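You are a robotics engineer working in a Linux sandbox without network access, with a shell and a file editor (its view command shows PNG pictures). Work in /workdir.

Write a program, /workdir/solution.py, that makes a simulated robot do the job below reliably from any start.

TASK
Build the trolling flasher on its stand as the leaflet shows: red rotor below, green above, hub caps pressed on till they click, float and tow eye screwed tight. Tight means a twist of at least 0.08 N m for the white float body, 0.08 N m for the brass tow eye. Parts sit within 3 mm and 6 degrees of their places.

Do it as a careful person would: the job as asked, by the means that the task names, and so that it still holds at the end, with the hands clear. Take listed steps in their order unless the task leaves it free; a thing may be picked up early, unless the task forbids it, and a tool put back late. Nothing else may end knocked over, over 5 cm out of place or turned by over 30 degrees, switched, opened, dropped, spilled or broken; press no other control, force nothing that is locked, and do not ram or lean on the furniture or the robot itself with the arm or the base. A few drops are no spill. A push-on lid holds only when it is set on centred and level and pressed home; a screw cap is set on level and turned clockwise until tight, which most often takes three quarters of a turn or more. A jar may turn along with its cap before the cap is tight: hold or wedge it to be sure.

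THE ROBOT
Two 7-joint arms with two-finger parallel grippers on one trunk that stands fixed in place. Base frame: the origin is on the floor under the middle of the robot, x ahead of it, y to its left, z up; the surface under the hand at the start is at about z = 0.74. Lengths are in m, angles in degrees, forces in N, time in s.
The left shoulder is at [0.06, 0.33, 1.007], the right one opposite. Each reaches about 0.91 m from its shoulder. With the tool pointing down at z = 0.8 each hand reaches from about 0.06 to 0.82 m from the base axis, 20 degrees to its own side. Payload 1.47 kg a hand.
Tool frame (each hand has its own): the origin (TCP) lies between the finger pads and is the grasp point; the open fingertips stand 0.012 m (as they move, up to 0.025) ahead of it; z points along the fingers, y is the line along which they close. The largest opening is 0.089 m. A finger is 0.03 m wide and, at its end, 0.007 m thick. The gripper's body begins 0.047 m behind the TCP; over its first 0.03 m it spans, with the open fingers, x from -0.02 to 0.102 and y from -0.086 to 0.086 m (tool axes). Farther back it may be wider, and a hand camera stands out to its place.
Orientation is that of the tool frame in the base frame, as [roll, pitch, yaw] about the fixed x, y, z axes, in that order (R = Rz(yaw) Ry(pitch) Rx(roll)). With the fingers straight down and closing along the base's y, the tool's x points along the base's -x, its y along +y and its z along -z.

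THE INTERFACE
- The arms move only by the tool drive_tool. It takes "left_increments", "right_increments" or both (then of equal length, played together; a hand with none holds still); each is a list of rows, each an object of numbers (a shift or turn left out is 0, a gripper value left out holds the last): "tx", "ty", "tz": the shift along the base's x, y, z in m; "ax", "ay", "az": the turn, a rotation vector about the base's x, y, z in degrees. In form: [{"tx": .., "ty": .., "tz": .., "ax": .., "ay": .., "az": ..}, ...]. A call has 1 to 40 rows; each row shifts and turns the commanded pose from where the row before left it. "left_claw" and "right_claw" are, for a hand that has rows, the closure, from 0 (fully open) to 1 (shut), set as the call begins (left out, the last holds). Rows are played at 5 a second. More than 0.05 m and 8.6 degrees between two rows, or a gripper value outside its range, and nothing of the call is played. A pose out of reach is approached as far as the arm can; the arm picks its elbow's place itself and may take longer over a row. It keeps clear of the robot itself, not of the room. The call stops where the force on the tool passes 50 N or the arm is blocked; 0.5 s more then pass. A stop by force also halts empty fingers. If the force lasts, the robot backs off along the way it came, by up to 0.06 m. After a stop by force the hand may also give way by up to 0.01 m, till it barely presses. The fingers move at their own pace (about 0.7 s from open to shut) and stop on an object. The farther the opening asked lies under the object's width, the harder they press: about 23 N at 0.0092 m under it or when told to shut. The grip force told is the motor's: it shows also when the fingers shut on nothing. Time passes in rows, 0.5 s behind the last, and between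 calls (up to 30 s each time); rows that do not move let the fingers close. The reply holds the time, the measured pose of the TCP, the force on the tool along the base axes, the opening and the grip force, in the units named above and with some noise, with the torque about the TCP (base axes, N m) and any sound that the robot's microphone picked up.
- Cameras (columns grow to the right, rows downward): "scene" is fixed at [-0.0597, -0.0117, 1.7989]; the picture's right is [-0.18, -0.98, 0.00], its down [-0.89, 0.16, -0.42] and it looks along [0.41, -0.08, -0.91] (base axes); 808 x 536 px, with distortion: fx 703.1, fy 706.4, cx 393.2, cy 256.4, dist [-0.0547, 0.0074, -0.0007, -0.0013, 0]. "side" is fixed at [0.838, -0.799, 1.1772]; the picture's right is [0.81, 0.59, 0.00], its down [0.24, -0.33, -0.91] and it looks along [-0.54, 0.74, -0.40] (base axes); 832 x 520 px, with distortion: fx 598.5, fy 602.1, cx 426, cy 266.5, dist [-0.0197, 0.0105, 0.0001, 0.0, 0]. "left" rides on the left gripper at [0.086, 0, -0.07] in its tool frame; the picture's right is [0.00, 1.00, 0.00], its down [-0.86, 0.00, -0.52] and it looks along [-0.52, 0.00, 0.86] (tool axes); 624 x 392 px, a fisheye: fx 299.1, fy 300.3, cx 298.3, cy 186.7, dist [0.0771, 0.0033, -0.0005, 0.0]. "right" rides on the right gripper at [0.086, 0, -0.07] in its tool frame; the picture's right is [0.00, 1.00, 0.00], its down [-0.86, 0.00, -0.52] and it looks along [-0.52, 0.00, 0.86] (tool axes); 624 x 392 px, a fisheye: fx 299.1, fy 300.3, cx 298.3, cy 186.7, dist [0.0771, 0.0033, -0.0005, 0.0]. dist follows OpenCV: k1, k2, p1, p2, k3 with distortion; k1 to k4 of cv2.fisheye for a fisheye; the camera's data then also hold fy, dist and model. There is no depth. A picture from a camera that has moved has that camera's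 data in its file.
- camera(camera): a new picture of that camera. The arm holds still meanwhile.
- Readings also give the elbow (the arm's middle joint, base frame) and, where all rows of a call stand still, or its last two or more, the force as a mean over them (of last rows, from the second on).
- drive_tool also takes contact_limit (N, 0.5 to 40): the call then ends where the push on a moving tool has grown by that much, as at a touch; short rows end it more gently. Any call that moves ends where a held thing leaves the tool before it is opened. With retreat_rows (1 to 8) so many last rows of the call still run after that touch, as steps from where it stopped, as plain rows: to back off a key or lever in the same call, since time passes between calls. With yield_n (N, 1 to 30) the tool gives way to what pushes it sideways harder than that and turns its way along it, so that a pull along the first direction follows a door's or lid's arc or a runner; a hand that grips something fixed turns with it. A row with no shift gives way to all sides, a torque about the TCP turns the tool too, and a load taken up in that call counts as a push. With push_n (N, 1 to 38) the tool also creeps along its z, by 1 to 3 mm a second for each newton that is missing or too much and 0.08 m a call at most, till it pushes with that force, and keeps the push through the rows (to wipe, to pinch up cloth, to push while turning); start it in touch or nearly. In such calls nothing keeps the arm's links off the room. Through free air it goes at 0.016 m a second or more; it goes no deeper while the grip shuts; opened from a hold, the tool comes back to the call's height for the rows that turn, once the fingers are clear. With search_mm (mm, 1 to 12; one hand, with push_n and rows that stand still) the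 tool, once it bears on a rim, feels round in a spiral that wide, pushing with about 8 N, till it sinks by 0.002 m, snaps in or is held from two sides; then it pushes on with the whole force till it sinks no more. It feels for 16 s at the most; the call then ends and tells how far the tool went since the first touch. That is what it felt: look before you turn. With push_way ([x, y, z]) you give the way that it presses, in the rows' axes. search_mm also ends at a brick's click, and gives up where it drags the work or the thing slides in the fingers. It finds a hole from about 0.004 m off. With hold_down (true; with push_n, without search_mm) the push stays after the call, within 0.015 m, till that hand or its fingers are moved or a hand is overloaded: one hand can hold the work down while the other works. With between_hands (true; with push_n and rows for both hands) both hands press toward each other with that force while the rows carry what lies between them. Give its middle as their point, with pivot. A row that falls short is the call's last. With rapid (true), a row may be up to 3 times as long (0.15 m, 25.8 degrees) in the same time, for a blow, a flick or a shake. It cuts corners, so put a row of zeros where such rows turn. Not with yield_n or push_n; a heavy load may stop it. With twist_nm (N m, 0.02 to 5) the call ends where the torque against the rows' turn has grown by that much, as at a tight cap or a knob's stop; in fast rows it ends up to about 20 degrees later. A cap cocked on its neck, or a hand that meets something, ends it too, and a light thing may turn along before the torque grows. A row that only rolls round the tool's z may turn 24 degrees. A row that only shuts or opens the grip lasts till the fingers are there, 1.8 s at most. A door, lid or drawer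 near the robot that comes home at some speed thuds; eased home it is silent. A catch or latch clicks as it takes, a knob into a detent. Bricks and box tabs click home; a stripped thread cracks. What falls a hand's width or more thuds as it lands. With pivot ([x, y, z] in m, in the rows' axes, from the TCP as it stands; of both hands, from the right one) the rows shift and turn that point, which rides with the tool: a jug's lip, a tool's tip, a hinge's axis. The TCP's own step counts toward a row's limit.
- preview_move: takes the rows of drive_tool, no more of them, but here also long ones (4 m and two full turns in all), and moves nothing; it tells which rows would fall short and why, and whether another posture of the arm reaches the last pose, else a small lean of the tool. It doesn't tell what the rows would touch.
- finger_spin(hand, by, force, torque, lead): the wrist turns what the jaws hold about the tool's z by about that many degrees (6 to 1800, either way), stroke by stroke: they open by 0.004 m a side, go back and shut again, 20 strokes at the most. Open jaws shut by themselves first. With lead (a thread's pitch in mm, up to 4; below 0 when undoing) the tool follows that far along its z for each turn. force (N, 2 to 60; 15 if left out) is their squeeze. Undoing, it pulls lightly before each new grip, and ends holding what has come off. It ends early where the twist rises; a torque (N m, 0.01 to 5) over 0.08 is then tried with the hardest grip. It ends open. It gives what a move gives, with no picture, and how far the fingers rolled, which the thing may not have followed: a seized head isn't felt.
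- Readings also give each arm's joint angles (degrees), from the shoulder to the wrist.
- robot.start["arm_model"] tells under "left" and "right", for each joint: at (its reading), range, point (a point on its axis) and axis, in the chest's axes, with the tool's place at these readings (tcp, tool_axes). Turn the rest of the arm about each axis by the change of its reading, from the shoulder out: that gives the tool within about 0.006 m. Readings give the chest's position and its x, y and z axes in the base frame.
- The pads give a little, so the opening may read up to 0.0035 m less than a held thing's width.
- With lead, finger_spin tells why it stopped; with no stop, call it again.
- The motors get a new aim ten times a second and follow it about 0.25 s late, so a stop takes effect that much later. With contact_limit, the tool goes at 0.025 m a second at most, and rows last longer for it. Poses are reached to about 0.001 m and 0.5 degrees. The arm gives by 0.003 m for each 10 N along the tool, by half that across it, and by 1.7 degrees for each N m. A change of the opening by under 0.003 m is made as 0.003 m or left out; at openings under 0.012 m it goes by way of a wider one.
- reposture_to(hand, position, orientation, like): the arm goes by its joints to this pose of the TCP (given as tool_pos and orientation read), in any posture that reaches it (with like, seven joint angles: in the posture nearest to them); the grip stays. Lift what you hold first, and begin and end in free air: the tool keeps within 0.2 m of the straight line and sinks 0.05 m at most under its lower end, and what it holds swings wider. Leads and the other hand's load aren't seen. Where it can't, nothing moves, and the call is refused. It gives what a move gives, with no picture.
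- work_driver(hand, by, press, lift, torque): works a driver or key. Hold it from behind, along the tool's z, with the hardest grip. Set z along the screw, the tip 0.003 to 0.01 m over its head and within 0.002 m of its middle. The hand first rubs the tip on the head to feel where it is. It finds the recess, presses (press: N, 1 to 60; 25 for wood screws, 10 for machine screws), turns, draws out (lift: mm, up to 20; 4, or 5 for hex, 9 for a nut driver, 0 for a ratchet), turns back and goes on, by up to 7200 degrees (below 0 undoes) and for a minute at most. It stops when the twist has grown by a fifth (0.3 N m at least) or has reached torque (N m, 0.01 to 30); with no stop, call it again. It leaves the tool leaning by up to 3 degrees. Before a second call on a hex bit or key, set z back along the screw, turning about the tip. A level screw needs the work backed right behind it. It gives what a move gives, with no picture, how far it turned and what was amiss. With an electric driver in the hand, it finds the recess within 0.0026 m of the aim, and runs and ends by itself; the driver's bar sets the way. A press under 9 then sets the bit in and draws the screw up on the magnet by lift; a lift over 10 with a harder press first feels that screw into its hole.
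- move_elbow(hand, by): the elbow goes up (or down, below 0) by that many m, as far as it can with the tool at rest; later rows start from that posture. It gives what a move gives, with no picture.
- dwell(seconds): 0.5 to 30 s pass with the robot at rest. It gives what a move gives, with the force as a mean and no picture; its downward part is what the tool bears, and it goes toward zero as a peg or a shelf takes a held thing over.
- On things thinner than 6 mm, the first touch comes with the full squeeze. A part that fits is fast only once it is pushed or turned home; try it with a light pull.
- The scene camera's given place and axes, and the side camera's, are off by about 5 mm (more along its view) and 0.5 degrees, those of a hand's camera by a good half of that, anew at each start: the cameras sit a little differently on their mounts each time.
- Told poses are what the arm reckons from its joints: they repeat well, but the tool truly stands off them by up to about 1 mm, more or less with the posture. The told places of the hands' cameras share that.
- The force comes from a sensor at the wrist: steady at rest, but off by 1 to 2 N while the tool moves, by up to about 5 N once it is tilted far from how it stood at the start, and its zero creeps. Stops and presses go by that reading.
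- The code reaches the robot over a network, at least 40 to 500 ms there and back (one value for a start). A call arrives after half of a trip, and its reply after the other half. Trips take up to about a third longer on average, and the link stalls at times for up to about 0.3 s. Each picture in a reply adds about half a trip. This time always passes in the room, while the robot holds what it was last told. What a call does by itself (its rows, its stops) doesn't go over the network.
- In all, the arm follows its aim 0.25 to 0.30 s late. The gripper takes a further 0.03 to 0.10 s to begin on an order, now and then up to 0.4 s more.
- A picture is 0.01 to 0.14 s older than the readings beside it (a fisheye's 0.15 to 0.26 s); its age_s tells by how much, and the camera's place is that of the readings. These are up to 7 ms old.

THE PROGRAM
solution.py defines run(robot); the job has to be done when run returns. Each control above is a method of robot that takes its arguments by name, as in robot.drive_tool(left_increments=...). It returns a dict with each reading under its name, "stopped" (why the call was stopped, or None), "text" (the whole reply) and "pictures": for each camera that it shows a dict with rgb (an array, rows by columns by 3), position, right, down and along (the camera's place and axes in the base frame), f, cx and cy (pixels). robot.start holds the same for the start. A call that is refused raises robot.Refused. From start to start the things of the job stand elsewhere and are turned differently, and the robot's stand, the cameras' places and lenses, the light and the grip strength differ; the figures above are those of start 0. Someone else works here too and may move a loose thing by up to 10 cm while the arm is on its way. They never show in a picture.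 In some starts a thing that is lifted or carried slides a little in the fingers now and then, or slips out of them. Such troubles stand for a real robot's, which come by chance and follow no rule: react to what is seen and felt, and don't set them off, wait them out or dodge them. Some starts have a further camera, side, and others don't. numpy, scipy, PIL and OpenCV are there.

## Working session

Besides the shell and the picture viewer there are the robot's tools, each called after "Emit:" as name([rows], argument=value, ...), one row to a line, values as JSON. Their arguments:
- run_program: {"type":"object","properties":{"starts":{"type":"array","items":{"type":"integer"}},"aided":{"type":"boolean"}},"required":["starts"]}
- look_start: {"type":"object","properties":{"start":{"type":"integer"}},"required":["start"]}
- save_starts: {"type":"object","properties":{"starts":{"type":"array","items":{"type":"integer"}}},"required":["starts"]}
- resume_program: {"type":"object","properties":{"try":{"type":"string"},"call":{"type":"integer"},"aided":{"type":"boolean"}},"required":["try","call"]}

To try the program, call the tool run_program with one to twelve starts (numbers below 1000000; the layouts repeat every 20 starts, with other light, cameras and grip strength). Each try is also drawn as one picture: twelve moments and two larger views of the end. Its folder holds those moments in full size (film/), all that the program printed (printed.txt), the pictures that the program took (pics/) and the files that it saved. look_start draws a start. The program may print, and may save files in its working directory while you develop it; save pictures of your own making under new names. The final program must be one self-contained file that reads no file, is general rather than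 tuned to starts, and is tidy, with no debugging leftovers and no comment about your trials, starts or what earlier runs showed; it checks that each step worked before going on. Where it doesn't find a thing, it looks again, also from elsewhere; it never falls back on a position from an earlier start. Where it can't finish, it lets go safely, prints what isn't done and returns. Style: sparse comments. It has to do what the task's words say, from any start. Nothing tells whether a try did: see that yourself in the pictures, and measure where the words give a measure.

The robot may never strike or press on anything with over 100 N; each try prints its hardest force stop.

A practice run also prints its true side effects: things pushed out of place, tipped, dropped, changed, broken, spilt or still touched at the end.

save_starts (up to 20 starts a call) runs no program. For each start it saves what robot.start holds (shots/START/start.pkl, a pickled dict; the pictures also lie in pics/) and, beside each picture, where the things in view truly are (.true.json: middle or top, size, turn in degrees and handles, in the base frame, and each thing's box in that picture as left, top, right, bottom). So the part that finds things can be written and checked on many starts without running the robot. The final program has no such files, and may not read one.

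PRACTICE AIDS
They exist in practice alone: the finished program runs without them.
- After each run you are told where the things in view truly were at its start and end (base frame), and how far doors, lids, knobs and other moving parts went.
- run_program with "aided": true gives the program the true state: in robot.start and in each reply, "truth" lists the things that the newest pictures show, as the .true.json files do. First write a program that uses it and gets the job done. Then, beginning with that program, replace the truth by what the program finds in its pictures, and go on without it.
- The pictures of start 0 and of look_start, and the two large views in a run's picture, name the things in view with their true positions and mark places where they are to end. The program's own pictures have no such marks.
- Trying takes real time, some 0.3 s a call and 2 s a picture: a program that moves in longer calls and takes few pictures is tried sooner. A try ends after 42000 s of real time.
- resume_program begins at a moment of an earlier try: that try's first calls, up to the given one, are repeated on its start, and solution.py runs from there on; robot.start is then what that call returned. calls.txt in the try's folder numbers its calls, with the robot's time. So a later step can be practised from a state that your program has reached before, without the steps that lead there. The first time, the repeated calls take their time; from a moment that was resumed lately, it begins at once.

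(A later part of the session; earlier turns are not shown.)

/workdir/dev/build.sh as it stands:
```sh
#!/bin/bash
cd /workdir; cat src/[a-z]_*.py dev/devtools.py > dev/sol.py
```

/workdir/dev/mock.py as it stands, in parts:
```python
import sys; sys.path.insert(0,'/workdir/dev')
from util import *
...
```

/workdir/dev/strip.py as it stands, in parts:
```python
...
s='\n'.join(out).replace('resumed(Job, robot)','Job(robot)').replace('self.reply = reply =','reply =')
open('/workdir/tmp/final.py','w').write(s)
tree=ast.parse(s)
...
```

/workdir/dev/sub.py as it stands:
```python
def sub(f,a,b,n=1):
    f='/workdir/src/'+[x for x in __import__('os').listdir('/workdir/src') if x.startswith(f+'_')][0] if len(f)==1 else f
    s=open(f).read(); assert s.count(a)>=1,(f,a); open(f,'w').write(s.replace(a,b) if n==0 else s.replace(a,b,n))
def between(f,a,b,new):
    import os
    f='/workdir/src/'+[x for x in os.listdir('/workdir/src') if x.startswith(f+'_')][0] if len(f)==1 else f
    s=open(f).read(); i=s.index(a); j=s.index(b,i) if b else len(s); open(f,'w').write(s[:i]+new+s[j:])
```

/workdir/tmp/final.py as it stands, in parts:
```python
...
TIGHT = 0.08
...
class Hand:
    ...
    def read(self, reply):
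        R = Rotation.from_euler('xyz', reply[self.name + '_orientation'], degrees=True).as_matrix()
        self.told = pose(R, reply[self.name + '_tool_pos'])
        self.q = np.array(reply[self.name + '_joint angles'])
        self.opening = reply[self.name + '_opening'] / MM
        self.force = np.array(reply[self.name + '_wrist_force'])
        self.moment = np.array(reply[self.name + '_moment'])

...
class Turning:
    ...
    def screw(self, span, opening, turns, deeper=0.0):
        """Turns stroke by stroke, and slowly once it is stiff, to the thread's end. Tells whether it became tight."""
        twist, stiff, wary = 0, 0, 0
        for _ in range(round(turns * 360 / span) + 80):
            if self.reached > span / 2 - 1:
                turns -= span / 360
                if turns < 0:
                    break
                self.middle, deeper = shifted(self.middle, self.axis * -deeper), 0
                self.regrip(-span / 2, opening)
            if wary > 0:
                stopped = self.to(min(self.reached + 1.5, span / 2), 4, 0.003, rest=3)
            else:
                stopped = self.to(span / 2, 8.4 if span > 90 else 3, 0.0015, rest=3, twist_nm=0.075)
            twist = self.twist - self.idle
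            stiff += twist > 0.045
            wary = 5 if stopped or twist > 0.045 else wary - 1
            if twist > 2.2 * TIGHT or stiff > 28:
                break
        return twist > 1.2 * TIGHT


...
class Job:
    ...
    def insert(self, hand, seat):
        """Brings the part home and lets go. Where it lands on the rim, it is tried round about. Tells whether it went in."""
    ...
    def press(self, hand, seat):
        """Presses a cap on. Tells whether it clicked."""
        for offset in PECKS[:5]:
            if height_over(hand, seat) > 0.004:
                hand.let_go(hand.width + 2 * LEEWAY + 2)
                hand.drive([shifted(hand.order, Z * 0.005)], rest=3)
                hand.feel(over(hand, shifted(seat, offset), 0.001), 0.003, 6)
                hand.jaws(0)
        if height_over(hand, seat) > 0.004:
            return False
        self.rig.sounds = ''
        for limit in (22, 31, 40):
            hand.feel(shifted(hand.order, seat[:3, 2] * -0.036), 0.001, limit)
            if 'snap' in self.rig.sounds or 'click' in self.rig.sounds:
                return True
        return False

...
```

```bash
cd /workdir; sed -n 330,860p tmp/final.py
```

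```text
def colour_cast(images):
    t = np.vstack([tints(rgb)[::4, ::4].reshape(-1, 3) for rgb in images])
    mat = (t[:, 0] < -0.04) & (t[:, 0] > -0.35) & (np.abs(t[:, 1] + 0.16) < 0.15) & (t[:, 2] > 3.8)
    return np.median(t[mat], 0) - MAT_TINT if mat.sum() > 200 else np.zeros(3, np.float32)


def sample(image, uv):
    flat = uv.reshape(-1, 1, 2).astype(np.float32)
    flat = np.pad(flat, ((0, -len(flat) % 64), (0, 0), (0, 0))).reshape(-1, 64, 2)
    out = cv2.remap(image, flat, None, cv2.INTER_LINEAR, borderMode=cv2.BORDER_REPLICATE)
    return out.reshape(-1, *image.shape[2:])[:uv.size // 2].reshape(*uv.shape[:-1], *image.shape[2:])


class View:
    """A picture with the camera's pose. `hands` and `blockers` are (shape, pose) pairs known to stand in it."""

    def __init__(self, picture, cast=0.0):
        axes = np.array([picture['right'], picture['down'], picture['along']], float).T
        self.T = pose(Rotation.from_matrix(axes).as_matrix(), picture['position'])
        self.focal = np.array([picture['f'], picture['fy']], float)
        self.centre = np.array([picture['cx'], picture['cy']], float)
        self.dist = np.array(picture['dist'], float)
        self.fisheye = picture['model'] == 'fisheye'
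        self.rgb = np.asarray(picture['rgb'])
        self.size = np.array(self.rgb.shape[1::-1])
        self.signal = cv2.GaussianBlur(self.rgb.astype(np.float32), (0, 0), 0.5) @ LUMA_CHROMA.T
        self.cast, self.hands, self.blockers, self.trim = cast, [], [], np.zeros(3)
        self.claimed = np.zeros(self.rgb.shape[:2], np.uint16)

    def codes(self):
        t = tints(self.rgb) - self.cast
        t = t * [64, 64, 255 / 0.4] + [128.5, 128.5, -3.6 * 255 / 0.4]
        glare = np.minimum(self.rgb[..., 0] - 222.0, self.rgb[..., 1] - 185.0) * 12
        return np.clip(np.dstack([t, glare]), 0, 255).astype(np.uint8)

    def share(self, colours, at=...):
        """How far pixels belong to the colours. Glare counts as brass."""
        a, b, light, glare = np.moveaxis(self.codes[at], -1, 0)
        pale = np.equal(colours, PALE)
        share = TINT_TABLE[a, b, np.where(pale, GREY, colours)] * np.where(pale, light / np.float32(255), 1)
        return np.maximum(share, np.equal(colours, GOLD) * glare / np.float32(255))

    def free(self, colours, at=...):
        return self.claimed[at] >> colours & 1 == 0

    @property
    def eye(self):
        return self.T[:3, 3]

    def stretch(self, t):
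        k, s = self.dist, t * t
        if self.fisheye:
            return 1 + s * (k[0] + s * (k[1] + s * (k[2] + s * k[3])))
        return 1 + s * (k[0] + s * k[1])

    def project(self, points):
        q = (points - self.eye) @ self.T[:3, :3]
        r = np.hypot(q[..., 0], q[..., 1]) + 1e-12
        t = np.arctan2(r, q[..., 2])
        t = np.minimum(t, 1.6) if self.fisheye else np.tan(np.minimum(t, 1.0))
        return q[..., :2] * (t * self.stretch(t) / r)[..., None] * self.focal + self.centre

    def rays(self, uv):
        xy = (np.asarray(uv, float) - self.centre) / self.focal
        r = np.hypot(xy[..., 0], xy[..., 1]) + 1e-12
        t = r
        for _ in range(10):
            t = r / self.stretch(t)
        t = t if self.fisheye else np.arctan(t)
        return np.concatenate([xy * (np.sin(t) / r)[..., None], np.cos(t)[..., None]], -1) @ self.T[:3, :3].T

    def on_level(self, uv, z):
        ray = self.rays(uv)
        return self.eye + ray * ((z - self.eye[2]) / np.minimum(ray[..., 2], -1e-3))[..., None]

    def shows(self, points, margin=3, sunk=0.8 * MM):
        uv = self.project(points)
        ok = ((uv > margin) & (uv < self.size - 1 - margin)).all(-1)
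        for shape, T in self.hands + self.blockers:
            eye, local = apply(inv(T), self.eye), apply(inv(T), points)
            near = ok & (np.linalg.norm(np.cross(unit(local - eye), shape.middle - eye), axis=1) < shape.radius)
            if near.any():
                ok[near] = ~shape.hides(eye, local[near], -sunk)
        return ok

    def cover(self, shape, T, samples=1500):
        """Pixels that the shape covers, its colour there, and the area (square mm) that each stands for."""
        uv = self.project(apply(T, shape.vertices))
        size = norm(apply(T, shape.middle) - self.eye) / self.focal[0]
        step = max(1, round(shape.radius / size / math.sqrt(samples)))
        low, high = np.maximum(uv.min(0) - 2, 0) // step * step, np.minimum(uv.max(0) + 3, self.size)
        uv = np.mgrid[int(low[0]):max(int(high[0]), int(low[0])):step, int(low[1]):max(int(high[1]), int(low[1])):step]
        uv = uv.reshape(2, -1).T
        rays = self.rays(uv)
        depths = shape.depths(apply(inv(T), self.eye), rays @ T[:3, :3])
        i = np.flatnonzero(np.isfinite(depths.min(1)))
        i = i[self.shows(self.eye + rays[i] * depths[i].min(1)[:, None])]
        return uv[i], shape.colours[depths[i].argmin(1)], (step * size / MM) ** 2

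    def agreement(self, uv, colours):
        u, v = np.clip(uv[..., 0], 0, self.size[0] - 1), np.clip(uv[..., 1], 0, self.size[1] - 1)
        counts = self.free(colours, (v, u)) & (u == uv[..., 0]) & (v == uv[..., 1])
        return counts * (2 * self.share(colours, (v, u)) - 1)

    def claim(self, shape, T):
        """Marks the shape's pixels as explained."""
        for vertices, colour in shape.solids:
            points = apply(T, vertices)
            if ((points - self.eye) @ self.T[:3, 2]).min() > 0.01:
                mask = np.zeros(self.rgb.shape[:2], np.uint8)
                hull = cv2.convexHull(self.project(points).round().astype(np.int32))
                cv2.polylines(cv2.fillConvexPoly(mask, hull, 1), [hull], True, 1, 4)
                for c in (colour, {PINK: RED, GREY: PALE, PALE: GOLD, ORANGE: GOLD}.get(colour, colour)):
                    self.claimed[mask > 0] |= 1 << c


class Outline:
    """The edges of a shape that a view shows, and where the picture has them."""

    def __init__(self, view, shape, T):
        eye = apply(inv(T), view.eye)
        ray = unit(shape.edge - eye)
        f1, f2 = (ray * shape.n1).sum(1), (ray * shape.n2).sum(1)
        limb = f1 * f2 < 0
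        i = np.flatnonzero(limb | (shape.sharp & (np.maximum(f1, f2) < -0.12)))
        i = i[np.abs((ray[i] * shape.along[i]).sum(1)) < 0.95]
        i = i[~shape.hides(eye, shape.edge[i])]
        i = i[view.shows(apply(T, shape.edge[i]))]
        side = unit(np.cross(shape.along[i], ray[i]))
        side *= np.where((side * (shape.n1[i] + shape.n2[i])).sum(1) < 0, -1, 1)[:, None]
        self.view, self.points, self.side = view, shape.edge[i], side
        self.colour, self.weight = shape.edge_colour[i], shape.weight[i]
        self.outer = limb[i] & ~shape.hides(eye, self.points + side * 0.7 * MM, 1.0)
        self.uv = view.project(apply(T, self.points))
        self.tangent = unit(view.project(apply(T, self.points + shape.along[i] * 0.1 * MM)) - self.uv)
        self.across = self.tangent[:, ::-1] * [1, -1]
        step = ((view.project(apply(T, self.points + side * 0.1 * MM)) - self.uv) * self.across).sum(1)
        self.across *= np.sign(step)[:, None]
        self.scale = np.abs(step) / (0.1 * MM)

    def measure(self, reach):
        """Sets each point's offset (pixels) to the likeliest edge within reach, and that edge's strength."""
        s = np.arange(-reach - 1.5, reach + 1.6, 0.5)
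        line = self.uv[:, None] + self.across[:, None] * s[:, None]
        colours = sum(sample(self.view.signal, line + k * self.tangent[:, None]) for k in (-1, 0, 1)) / 3
        slope = np.linalg.norm(colours[:, 3:] - colours[:, :-3], axis=2) / (0.4 + colours[:, 2:-1, 0] / 200)
        s = (s[3:] + s[:-3])[1:-1] / 2
        before, here, after = slope[:, :-2], slope[:, 1:-1], slope[:, 2:]
        merit = np.where((here >= before) & (here > after), np.sqrt(here), 0) * np.exp(-(s / reach) ** 2)
        k = merit.argmax(1)
        n = np.arange(len(k))
        a, b, c = before[n, k], here[n, k], after[n, k]
        self.offset = s[k] + np.clip(0.25 * (a - c) / np.minimum(a - 2 * b + c, -1e-6), -0.3, 0.3)
        self.strength = np.where(merit[n, k] > 0, np.clip((b - 3) / 15, 0, 1), 0)

    def search(self, reach):
        """Sets the offsets by the one shift of the whole outline that lays it best on edges."""
        s = np.arange(-1.5 * reach - 2, 1.5 * reach + 2.1, 0.5)
        colours = sample(self.view.signal, self.uv[:, None] + self.across[:, None] * s[:, None])
        slope = np.linalg.norm(colours[:, 3:] - colours[:, :-3], axis=2) / (0.4 + colours[:, 2:-1, 0] / 200)
        shifts = np.mgrid[-reach:reach + 1, -reach:reach + 1].reshape(2, -1).T
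        offsets = shifts @ self.across.T
        found = np.clip((slope - 3) / 15, 0, 1)[np.arange(len(slope)), ((offsets - s[0] - 0.5) * 2).astype(int)]
        merit = found @ (self.weight * np.where(self.outer | (self.colour == HOLE), 1, 0.5))
        best = (merit * (1 - 0.1 * (shifts ** 2).sum(1) / reach ** 2)).argmax()
        self.offset, self.strength = offsets[best], found[best]



def refine(shape, T, views, reaches=(6, 4, 3, 2, 2), slack=(20, 20, 20, 40, 40, 40), axes=None, play=0.0,
           pivot=None, inner=0.6):
    """Moves the pose until the shape's edges lie on those of the pictures.

    `slack` is how far (mm, degrees) it may be off, along and about `axes`;
    `play` is how far (mm) the cameras may disagree with each other.
    """
    start, count = T, len(views)
    pivot = shape.middle if pivot is None else pivot
    A = np.kron(np.eye(2), np.eye(3) if axes is None else axes)
    prior = A @ np.diag(1 / (np.array(slack) * np.repeat([MM, np.pi / 180], 3)) ** 2) @ A.T
    offsets = np.zeros((count, 3))
    for reach in reaches:
        middle = apply(T, pivot)
        rows, misses, weights = [], [], []
        for k, view in enumerate(views):
            line = Outline(view, shape, shifted(T, offsets[k]))
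            if len(line.uv) < 4:
                continue
            (line.search if reach > 6 else line.measure)(reach)
            side = line.side @ T[:3, :3].T
            J = np.zeros((len(side), 6 + 3 * count))
            J[:, :3] = J[:, 6 + 3 * k:9 + 3 * k] = side
            J[:, 3:6] = np.cross(apply(T, line.points) - middle, side)
            rows.append(J * line.scale[:, None])
            misses.append(line.offset)
            weights.append(line.weight * line.strength * np.where(line.outer, 1.0, inner))
        if not rows:
            break
        J, miss, weight = np.vstack(rows), np.concatenate(misses), np.concatenate(weights)
        P = np.eye(6 + 3 * count) / (max(play, 1e-3) * MM) ** 2
        P[:6, :6] = prior
        away = np.r_[middle - apply(start, pivot), np.radians(turn_of(T @ inv(start))), offsets.ravel()]
        x = np.zeros(len(P))
        for width in (0.6, 0.3, 0.2):
            w = weight / (1 + ((miss - J @ x) / (width * reach)) ** 2) ** 2 / 0.8 ** 2
            x = np.linalg.solve((J.T * w) @ J + P, (J.T * w) @ miss - P @ away)
        T = shifted(turned(T, turn(np.degrees(x[3:6])), middle), x[:3])
        offsets += x[6:].reshape(-1, 3)
    return T, offsets


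MOUNT = pose(Rotation.from_euler('xyz', [-31.14, 0, 90], degrees=True).as_matrix(), [0.0863, 0, -0.0705])
KNUCKLES = Shape([(box((-20, 20), (-90, 90), (-47, -21)), GREY)], spacing=20)


def calibrate(views, opening):
    """Where a hand's camera truly sits in the tool frame, from the open fingers in its pictures."""
    view = copy.copy(views[0])
    view.signal = sum(v.signal for v in views) / len(views)
    view.T, view.hands, view.blockers = MOUNT, [], [(KNUCKLES, np.eye(4))]
    fingers = finger_shape(opening)
    line = Outline(view, fingers, np.eye(4))
    points, across = line.points[line.outer][::2], line.across[line.outer][::2]
    best = np.zeros(3)
    for step, probe in ((2 * MM, 4), (0.5 * MM, 1.5)):
        shifts = best + step * box(*[range(-4, 5)] * 3)
        uv = view.project(points + shifts[:, None])
        contrast = sample(view.signal, uv + probe * across)[..., 0] - sample(view.signal, uv - probe * across)[..., 0]
        best = shifts[contrast.clip(-5, 15).mean(1).argmax()]
    T = refine(fingers, pose(None, best), [view], (3, 2, 2, 1.5), (3, 3, 3, 0.25, 0.25, 0.25), pivot=view.eye, inner=0)[0]
    return inv(T) @ MOUNT


# ----------------------------------------------------------- finding parts

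TABLE = 0.74


def orientations(axes, spins, period=360, along=Z):
    """Rotations that point `along` all round the sphere, each with several turns about it."""
    k = np.arange(axes)
    tilt, azimuth = np.arccos(1 - 2 * k / (axes - 1)), k * 2.39996
    spin = Rotation.from_rotvec(np.outer(np.arange(spins) * period / spins, Z), degrees=True).as_matrix()
    R = Rotation.from_euler('yz', np.c_[tilt, azimuth]).as_matrix()[:, None] @ spin
    return R.reshape(-1, 3, 3) @ (np.eye(3) if along is Z else swing(along, Z))


SIGHTS = orientations(120, 1)[:, :, 2]


class Kind:
    """A sort of part.

    `core` (mm) is the middle of its thickest piece, which has the colour `colour` and looks `girth` mm thick.
    It repeats itself every `spin` degrees about its z (0: round) and lies at rest with one of `ups` upward.
    """

    def __init__(self, name, shape, colour, core, girth, turns, spin, ups):
        self.name, self.shape, self.colour = name, shape, colour
        self.sort = name.split()[-1]
        self.core, self.girth, self.turns, self.spin, self.ups = np.array(core) * MM, girth, turns, spin, ups
        probes = []
        for c in set(shape.colours):
            skin = shape.skin[shape.skin[:, 6] == c]
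            skin = skin[np.lexsort(np.round(skin[:, [0, 3, 4, 5]].T / [[0.001], [0.7], [0.7], [0.7]]))]
            probes.append(skin[np.unique(np.linspace(0, len(skin) - 1, 56).astype(int))])
            probes[-1][:, 7] *= skin[:, 7].sum() / probes[-1][:, 7].sum() / MM ** 2 * (0.5 if c == PALE else 1)
        probes = np.vstack(probes)
        self.probes, self.probe_colours = probes[:, :3] - self.core, probes[:, 6].astype(int)
        self.probe_areas = np.array([np.maximum(probes[:, 3:6] @ sight, 0) * probes[:, 7]
                                     * ~shape.hides(sight, probes[:, :3]) for sight in SIGHTS])
        height = {'vane': 11, 'hub': 11.5, 'cap': 1.5}.get(self.sort)
        self.flip = height and pose(turn(X * 180), Z * height * MM)


class Thing:
    def __init__(self, kind, T, lie='free', merit=0.0):
        self.kind, self.shape, self.T, self.lie, self.merit = kind, kind.shape, T, lie, merit

    @property
    def core(self):
        return apply(self.T, self.kind.core)


VANE_TURNS, DISC_TURNS = orientations(260, 12, along=X), orientations(60, 1)
KINDS = {kind.name: kind for kind in [
    Kind('keel', KEEL, GOLD, (0, 0, 16), (4, 20), orientations(150, 8, 180), 180, (Z, X, Y)),
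    Kind('bead', BEAD, PINK, (0, 0, 6), (3, 10), DISC_TURNS, 0, (Z, X)),
    Kind('float', FLOAT, PALE, (0, 0, 25), (8, 20), orientations(500, 1), 0, (Z,)),
    Kind('eye', EYE, GOLD, (0, 0, 17), (2.4, 16), orientations(80, 6, 180), 180, (Z, unit([0, 0.97, -0.22]))),
    *[kind for name, colour in (('red', RED), ('green', GREEN)) for kind in (
        Kind(name + ' hub', hub_shape(colour), colour, (0, 0, 7), (7, 34), DISC_TURNS, 90, (Z, -Z)),
        Kind(name + ' cap', cap_shape(colour), colour, (0, 0, 2), (7, 28), DISC_TURNS, 0, (Z, -Z)),
        Kind(name + ' vane', vane_shape(colour), colour, (1.5, 0, 4), (3, 13), VANE_TURNS, 360, ()))]]}


def judge(shape, T, views, offsets=None):
    """How well the pictures bear a pose out.

    Gives a merit, the shares of its colours and of its edges that are there, and the edges' part of the merit.
    """
    sums = np.full(4, 1e-6)
    for k, view in enumerate(views):
        S = T if offsets is None else shifted(T, offsets[k])
        uv, colours, area = view.cover(shape, S)
        weight = area * np.where(colours == PALE, 0.5, 1) * np.where(view.free(colours, (uv[:, 1], uv[:, 0])), 1, 0.5)
        sums[:2] += view.agreement(uv, colours) @ weight, weight.sum()
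        line = Outline(view, shape, S)
        if len(line.uv) > 3:
            line.measure(2)
            weight = line.weight * shape.spacing * np.where(line.outer | (line.colour == HOLE), 1, 0.5)
            sums[2:] += (line.strength * np.exp(-(line.offset / 0.9) ** 2)) @ weight, weight.sum()
    agree, area, found, length = sums / len(views)
    return agree + 3 * (found - 0.4 * length), (1 + agree / area) / 2, found / length, found - 0.4 * length


def rough_merit(kind, R, core, views, room=None):
    """Colour agreement for many poses at once, given by rotation and place of the core."""
    points = core[:, None] + kind.probes @ R.transpose(0, 2, 1)
    merit = 0
    for view in views:
        areas = kind.probe_areas[((view.eye - core.mean(0)) @ R @ SIGHTS.T).argmax(1)]
        merit = merit + (view.agreement((view.project(points) + 0.5).astype(int), kind.probe_colours) * areas).sum(1)
    merit = merit / len(views)
    sunk = np.maximum(0, -room.support(points[:, ::2]).min(1) / MM - 2) if room else 0
    return merit - np.abs(merit) * np.minimum(0.04 * sunk, 1)


def guesses(kind, core, views, room, R, count, flat=False):
    """Distinct poses near a place that the colours speak for, starting from the rotations R."""
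    rng, found = np.random.default_rng(0), []
    merit = rough_merit(kind, R, np.tile(core, (len(R), 1)), views, room)
    while len(found) < count and merit.max() > -1e9:
        best, place = R[merit.argmax()], core
        alike = R[:, :, 2] @ best[:, 2] > 0.85
        if kind.spin > 90:
            side = R[:, :, 0] @ best[:, 0]
            alike &= (np.abs(side) if kind.spin == 180 else side) > 0.85
        merit[alike] = -np.inf
        for size in (1, 1, 0.7, 0.5, 0.3, 0.2):
            steps = rng.normal(size=(40, 6)) * size * (np.arange(40) > 0)[:, None] * ((0, 0, 1, 1, 1, 0) if flat else 1)
            tried = Rotation.from_rotvec(steps[:, :3] * 8, degrees=True).as_matrix() @ best
            places = place + steps[:, 3:] * 2.5 * MM
            value = rough_merit(kind, tried, places, views, room)
            best, place = tried[value.argmax()], places[value.argmax()]
        found.append((value.max(), kind, pose(best, place - best @ kind.core), 'flat' if flat else 'free'))
    return found


def candidates(kind, core, views, room):
    """Rough poses of a part near a place: lying anyhow, flat on a support, or in a socket."""
    lowest = ((kind.shape.vertices - kind.core) @ kind.turns[:, 2].T).min(0) + core[2]
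    found = guesses(kind, core, views, room, kind.turns[lowest > min(TABLE - 0.015, np.quantile(lowest, 0.8))], 6)
    for up, level in itertools.product(kind.ups, room.LEVELS):
        height = level - ((kind.shape.vertices - kind.core) @ up).min()
        if abs(height - core[2]) < 0.014:
            yaws = [0] if kind.spin <= 90 and abs(up[2]) == 1 else range(0, 360, 12)
            R = np.array([turn(Z * yaw) @ swing(up, Z) for yaw in yaws])
            found += guesses(kind, np.r_[core[:2], height], views, room, R, 1, flat=True)
    seats = [T for T in room.seats(kind) if norm(apply(T, kind.core) - core) < 0.014]
    return found, [(kind, T, 'seated') for T in seats]


def best_spin(kind, T, views):
    """A hub's turn about its axis: where its four holes are darkest."""
    spins = np.arange(0, 90, 3.0)
    a = np.radians(spins[:, None] + 90 * np.arange(4)).ravel()
    up = (views[0].eye - T[:3, 3]) @ T[:3, 2] > 0
    points = apply(T, np.c_[HOLE_RADIUS * np.cos(a), HOLE_RADIUS * np.sin(a), np.full(len(a), 0.0117 * up)])
    light = 0
    for view in views:
        seen = view.shows(points) & ~kind.shape.hides(apply(inv(T), view.eye), apply(inv(T), points))
        value = np.log(sample(view.signal, view.project(points))[:, 0] + 8)
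        if seen.any():
            light = light + np.where(seen, value - value[seen].mean(), 0)
    light = np.broadcast_to(light, len(a)).reshape(-1, 4).sum(1)
    return T @ pose(turn(Z * spins[sum(np.roll(light, k) for k in range(-3, 4)).argmin()]))


def mouths(kind, T, views):
    """How much darker the mouth of a part's bore is than the ring round it, summed over the views."""
    contrast = 0
    for view in views:
        rise = unit(view.eye - T[:3, 3]) @ T[:3, 2]
        z = kind.shape.vertices[:, 2].max() / MM * (rise > 0)
        points = apply(T, lathe((1, z), (5.3, z), sides=12) * MM)
        if abs(rise) > 0.2 and view.shows(points).all():
            light = np.log(sample(view.signal, view.project(points))[:, 0] + 8)
            contrast += light[12:].mean() - light[:12].mean()
    return contrast


SLACKS = {'free': (5, 5, 5, 20, 20, 20), 'flat': (5, 5, 0.3, 0.2, 0.2, 20), 'seated': (3, 3, 0.4, 1.5, 1.5, 4),
          'built': (2, 2, 1, 3, 3, 3)}


def settle(kind, T, lie, views, room):
    """Fits a rough pose closely. A pose that is at rest counts for more, one that floats or sinks in for less."""
    T = refine(kind.shape, T, views, (4, 3, 2), SLACKS[lie], play=0.7)[0]
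    if kind.spin == 90:
        T = best_spin(kind, T, views)
    T, offsets = refine(kind.shape, T, views, (2.5, 2, 2), SLACKS[lie], play=0.7)
    merit, colours, edges, _ = judge(kind.shape, T, views, offsets)
    if kind.sort == 'bead':
        merit += 80 * mouths(kind, T, views) / len(views)
    seated = lie == 'seated' or any(norm((T - seat)[:3, 3]) < 4 * MM and gap(T, seat)[1] < 12 for seat in room.seats(kind))
    clear = 0 if seated else room.support(apply(T, kind.shape.cloud)).min() / MM
    merit *= (1 if lie == 'free' else 1.06) - np.clip(0.04 * (abs(clear) - 1.5), 0, 0.15 if clear > 0 else 0.9)
    return Thing(kind, T, lie, merit if colours > 0.7 and edges > 0.3 else 0)


def identify(kinds, core, views, room, known=None, thorough=False):
    """The kind and pose that explain the pictures best near a place."""
    rough, poses = [], [(known.kind, known.T, known.lie)] if known else []
    for kind in kinds:
        found, seated = candidates(kind, core, views, room)
        rough += found
        poses += seated
        for shift in (X, -X, Y, -Y, Z, -Z) if thorough else ():
            rough += candidates(kind, core + 7 * MM * shift, views, room)[0]
    rough.sort(key=lambda r: -r[0])
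    rough = [r[1:] for r in rough if r[0] >= rough[0][0] - 0.3 * abs(rough[0][0])]
    poses += [r for r in rough if r[2] == 'free'][:16 if thorough else 4] + [r for r in rough if r[2] == 'flat'][:3]
    best = max((settle(*p, views, room) for p in poses), key=lambda thing: thing.merit)
    if best.kind.flip is None:
        return best
    return max(best, settle(best.kind, best.T @ best.kind.flip, 'free', views, room), key=lambda thing: thing.merit)


def upside_down(kind, T, views):
    """Whether a hub's or cap's boss is on its other face, by its outline and by where the bore's dark mouth lies."""
    def merit(S):
        _, colours, _, edges = judge(kind.shape, S, views)
        return 2000 * colours + 3 * edges + 60 * mouths(kind, S, views)

    return kind.sort in ('hub', 'cap') and merit(T @ kind.flip) > merit(T) + 15


def views_of(point, views, count=5):
    seeing = [v for v in views if v.shows(point[None], 10, 8 * MM)[0]]
    return sorted(seeing, key=lambda v: norm(v.eye - point))[:count]


def patches(colour, views, allowed):
    """Middles and half widths (mm) of the unexplained patches of a colour, widest first."""
    depth = []
    for view in views:
        share = view.share(colour) + (view.share(ORANGE) if colour == PALE else 0)
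        mask = cv2.morphologyEx(((share > 0.5) & view.free(colour)).astype(np.uint8), cv2.MORPH_CLOSE, np.ones((3, 3)))
        depth.append(cv2.GaussianBlur(cv2.distanceTransform(mask, cv2.DIST_L2, 5), (0, 0), 1))

    def width(points):
        widths = np.full((len(views), len(points)), np.nan)
        for view, d, row in zip(views, depth, widths):
            far = np.linalg.norm(points - view.eye, axis=1)
            if far.min() < 0.45:
                seen = view.shows(points, 6) & (far < 0.45)
                row[seen] = (sample(d, view.project(points)) * far / view.focal[0] / MM)[seen]
        count = np.isfinite(widths).sum(0)
        return np.where(count > 1, (np.nansum(np.sqrt(widths), 0) / np.maximum(count, 1)) ** 2, 0)

    found = []
    for view, d in zip(views, depth):
        v, u = np.nonzero((d == cv2.dilate(d, np.ones((15, 15)))) & (d > (6 if colour == PALE else 2)))
        rough = view.on_level(np.c_[u, v], TABLE + 0.015)
        for k in np.flatnonzero(allowed(rough) & (np.linalg.norm(rough - view.eye, axis=1) < 0.42)):
            if any(norm(np.cross(p - view.eye, unit(rough[k] - view.eye))) < (w + 3) * MM for p, w in found):
                continue
            points = view.on_level(np.c_[u, v][k], TABLE + np.arange(3, 60, 3) * MM)
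            points = points[width(points).argmax()] + 2 * MM * box(*[range(-2, 3)] * 3)
            widths = width(points)
            if widths.max() > 2.4 and allowed(points[widths.argmax()][None])[0]:
                found.append((points[widths.argmax()], widths.max()))
    return sorted(found, key=lambda f: -f[1])


def find_things(kinds, views, room):
    things = []
    for view in views:
        uv = np.moveaxis(np.indices(view.size[::-1] // 4)[::-1], 0, -1) * 4 + 2
        outside = cv2.resize(1 - room.allows(view.on_level(uv, TABLE)).astype(np.uint16), view.size.tolist(),
                             interpolation=cv2.INTER_NEAREST)
        view.claimed |= outside << PALE | outside << GOLD
    for colour in (RED, GREEN, PINK, PALE, GOLD):
        tried = []
        while any(kind.colour == colour for kind in kinds):
            before = len(things)
            for core, width in patches(colour, views, room.allows):
                fitting = [k for k in kinds if k.girth[0] < width < k.girth[1]
                           and (k.colour == colour or (k.sort, colour) == ('eye', PALE))]
                near = views_of(core, views)
                taken = any(t.shape.distance(apply(inv(t.T), core[None]))[0] < 2 * MM for t in things)
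                if not fitting or len(near) < 2 or taken or any(norm(core - p) < 5 * MM for p in tried):
                    continue
                tried.append(core)
                thing = identify(fitting, core, near, room)
                if thing.merit > 60:
                    things.append(thing)
                    for view in views:
                        view.claim(thing.shape, thing.T)
            if len(things) == before:
                break
    return things


# ---------------------------------------------------------------- the room

class Ground:
    """The table seen from above, as several pictures show it together."""

    CELL, CORNER, SIZE = 0.004, np.array([0.1, -0.8]), (225, 425)

    def __init__(self, views):
        self.xy = np.moveaxis(np.indices(self.SIZE), 0, -1) * self.CELL + self.CORNER
        points = np.dstack([self.xy, np.full(self.SIZE, TABLE + 0.008)]).reshape(-1, 3)
        seen = np.zeros((len(points), 3), np.float32)
        for view in views:
            uv = view.project(points).round().astype(int)
            ok = ((uv >= 0) & (uv < view.size)).all(1)
            if view.fisheye:
                ok &= np.linalg.norm(points - view.eye, axis=1) < 0.55
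            seen[ok] += view.share(np.array([MAT, WOOD, GREY]), (uv[ok, 1:], uv[ok, :1]))
        mat, wood, grey = np.moveaxis(seen.reshape(*self.SIZE, 3), -1, 0)
        self.wood = (wood > 0.5) & (wood > mat)
        self.mat = (mat > 0.5) & (mat > 0.15 * grey) & ~self.wood
        self.grey = (grey > 0.5) & ~self.mat & ~self.wood

    @classmethod
    def cells(cls, points):
        i = np.clip(((points[..., :2] - cls.CORNER) / cls.CELL + 0.5).astype(int), 0, np.array(cls.SIZE) - 1)
```

```bash
cd /workdir; cat dev/strip.py; python - <<'EOF'
import re
s=open('/workdir/tmp/final.py').read()
s=re.sub(r'\n{4,}','\n\n\n',s)
open('/workdir/tmp/final.py','w').write(s)
EOF
grep -nE "note\(|show\(|checkpoint|resumed|open\(|pickle|_tb|truth|trial|TODO" tmp/final.py | head; grep -n "#" tmp/final.py | cut -c1-150; tail -60 tmp/final.py
```

```text
"""src/*.py -> tmp/final.py without development aids"""
import glob,re,ast,builtins,collections
s=''.join(open(f).read() for f in sorted(glob.glob('/workdir/src/[a-z]_*.py')))
out=[]
for l in s.split('\n'):
    t=l.strip()
    if t.startswith("note('SETBACK'"):
        out.append(l[:l.index('note')]+"print(f'Setback: {setback}')"); continue
    if re.match(r'(if .*: )?(note|show|checkpoint)\(',t): continue
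    out.append(l)
s='\n'.join(out).replace('resumed(Job, robot)','Job(robot)').replace('self.reply = reply =','reply =')
open('/workdir/tmp/final.py','w').write(s)
tree=ast.parse(s)
loads=collections.Counter(n.id for n in ast.walk(tree) if isinstance(n,ast.Name) and isinstance(n.ctx,ast.Load))
attrs=collections.Counter(n.attr for n in ast.walk(tree) if isinstance(n,ast.Attribute) and isinstance(n.ctx,ast.Load))
bound=set(dir(builtins))
for n in ast.walk(tree):
    if isinstance(n,(ast.FunctionDef,ast.ClassDef)):
        bound.add(n.name)
        if not loads[n.name] and not attrs[n.name] and not n.name.startswith('__') and n.name!='run': print('unused def',n.name)
    if isinstance(n,ast.Name) and isinstance(n.ctx,ast.Store): bound.add(n.id)
    if isinstance(n,ast.arg): bound.add(n.arg)
    if isinstance(n,ast.ExceptHandler) and n.name: bound.add(n.name)
    if isinstance(n,(ast.Import,ast.ImportFrom)):
        for a in n.names:
            bound.add(a.asname or a.name)
            if not loads[a.asname or a.name]: print('unused import',a.name)
    if isinstance(n,ast.Attribute) and isinstance(n.ctx,ast.Store) and not attrs[n.attr]: print('unused attribute',n.attr,n.lineno)
    if isinstance(n,ast.FunctionDef):
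        used={m.id for m in ast.walk(n) if isinstance(m,ast.Name) and isinstance(m.ctx,ast.Load)}
        for m in ast.walk(n):
            name=m.id if isinstance(m,ast.Name) and isinstance(m.ctx,ast.Store) else m.arg if isinstance(m,ast.arg) else None
            if name and name not in used and name not in('_','self'): print('unused local',n.name,name)
for n in tree.body:
    if isinstance(n,ast.Assign):
        for m in ast.walk(n):
            if isinstance(m,ast.Name) and isinstance(m.ctx,ast.Store) and not loads[m.id]: print('unused global',m.id)
print('undefined',[k for k in loads if k not in bound])
print(len(out),'lines; longest',max(map(len,out)),'over 130:',sum(len(l)>130 for l in out))
26:# ---------------------------------------------------------------- geometry
110:# ------------------------------------------------------------------ shapes
294:# ------------------------------------------------------------------ vision
299:# Colours as lines in the plane of log(red / green) and log(blue / green), with the mat's colour as the reference.
563:# ----------------------------------------------------------- finding parts
835:# ---------------------------------------------------------------- the room
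971:# -------------------------------------------------------------------- arms
1085:# The twist (N m) from which a screwed part is tight.
1339:# --------------------------------------------------------- keeping clear
1341:# Straight moves by which a hand gets into free air: back along its fingers, out to its own side, and up.
1504:# ------------------------------------------------------------------ grasps
1506:# Room (mm a side) between pads and part before a grip, and on letting go.
1737:# Who takes a part with which grasp, the part's pose for that, and what for: to 'set', 'pass' or 'move' it.
1779:# The grasp and the stroke (degrees) to turn a built part with. The float's rod has to pass the gripper's housing.
1881:# --------------------------------------------------------------- the tower
1883:# The leaflet's order, with the height (mm) of each part's seat above the table.
1983:# ----------------------------------------------------------------- the job
1987:# Where a part is tried, one after the other, until it goes in.
2086:    # Moving about
2147:    # Looking
2265:    # Taking a part
2414:    # Setting it on
2576:    # Checking
2637:    # The whole of it
            self.lift(plan)
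        raise Setback(f'the {kind.name} did not sit right')

    # The whole of it

    def advance(self):
        """Takes the next part one stage further."""
        hand = self.holder
        if hand and (not self.surveyed or self.setbacks - self.since > 2):
            return self.put_down(hand)
        if not self.surveyed:
            return self.survey()
        if hand:
            seat = self.seat_for(hand, self.tower.seats())
            return self.hand_over(hand) if seat is None else self.set_on(hand, seat)
        if self.slack and (self.setbacks < 3 or self.tower.complete):
            return self.tighten()
        if self.offered is None or not self.mend():
            self.fetch()

    def regroup(self):
        for hand in 2 * self.hands:
            self.park(hand, [hand.other.stance()])
        for hand in self.hands:
            hand.balks = []

    def withdraw(self, hand):
        for move in (self.put_down, self.park) if hand.held else (self.park,):
            try:
                move(hand)
            except self.troubles:
                if hand.held:
                    hand.held = None
                    hand.feel(shifted(hand.order, Z * -0.3), 0.01, 4)
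                    hand.let_go()

    def build(self):
        trouble, blocked = None, False
        while (self.slack or not self.tower.complete) and self.setbacks < 9:
            try:
                if blocked:
                    blocked = False
                    self.regroup()
                self.advance()
            except self.troubles as setback:
                print(f'Setback: {setback}')
                trouble, self.setbacks = setback, self.setbacks + 1
                self.surveyed &= not isinstance(setback, Lost)
                blocked, self.unseen = isinstance(setback, Blocked), self.offered is not None
        for hand in self.hands if self.room else ():
            self.withdraw(hand)
        left = [f'tightening the {part.kind.name}' for part in self.tower.parts[-1:] if self.slack]
        left += [name for name, _ in STEPS[len(self.tower.parts):]]
        if left:
            self.undone.append(', '.join(left) + f' ({trouble})')
        print('Not done: ' + '; '.join(self.undone) if self.undone else 'The flasher is built.')


def run(robot):
    Job(robot).build()
```

```bash
cd /workdir; grep -n -m3 -iE "snap|heard" runs/029_start153/calls.txt | cut -c1-300; tail -5 runs/029_start153/calls.txt | cut -c1-300; ls runs/029_start153 | grep -v "show_\|state_"
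```

```text
768 1301.7 s drive_tool
769 1301.8 s camera
770 1302.0 s camera
771 1304.5 s reposture_to
772 1307.6 s reposture_to
calls.txt
film
film.png
log.pkl
notes.txt
pics
printed.txt
solution.py
```

```bash
cd /workdir; export OMP_NUM_THREADS=1; cat > tmp/ed.py <<'EOF'
import sys; sys.path.insert(0,'/workdir/dev')
from sub import sub,between
sub('i',"        return twist > 1.2 * TIGHT\n","""        tight = twist > 1.2 * TIGHT
        if tight:
            print(f'Screwed tight with {twist:.2f} N m.')
        return tight
""")
sub('l',"""            if 'snap' in self.rig.sounds or 'click' in self.rig.sounds:
                return True""","""            if 'snap' in self.rig.sounds or 'click' in self.rig.sounds:
                print('The cap has clicked on.')
                return True""")
sub('/workdir/dev/strip.py',"open('/workdir/tmp/final.py','w').write(s)","s=re.sub(r'\\n{4,}','\\n\\n\\n',s)\nopen('/workdir/tmp/final.py','w').write(s)")
EOF
python tmp/ed.py; dev/build.sh; python dev/strip.py; cp tmp/final.py solution.py; cp tmp/final.py tmp/final_f1.py; rm -rf tmp/src_f1; cp -r src tmp/src_f1; python -c "import solution"; grep -n "print(" solution.py; python dev/mock.py 2 | cut -c1-160
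```

```text
undefined []
2699 lines; longest 130 over 130: 0
1320:            print(f'Screwed tight with {twist:.2f} N m.')
2555:                print('The cap has clicked on.')
2683:                print(f'Setback: {setback}')
2693:        print('Not done: ' + '; '.join(self.undone) if self.undone else 'The flasher is built.')
start 2 The cap has clicked on.
Screwed tight with 0.30 N m.
The cap has clicked on.
Screwed tight with 0.37 N m.
The flasher is built.
  sim 964 calls 629 pics 137 twists [0.27, 0.35] cpu 99
```

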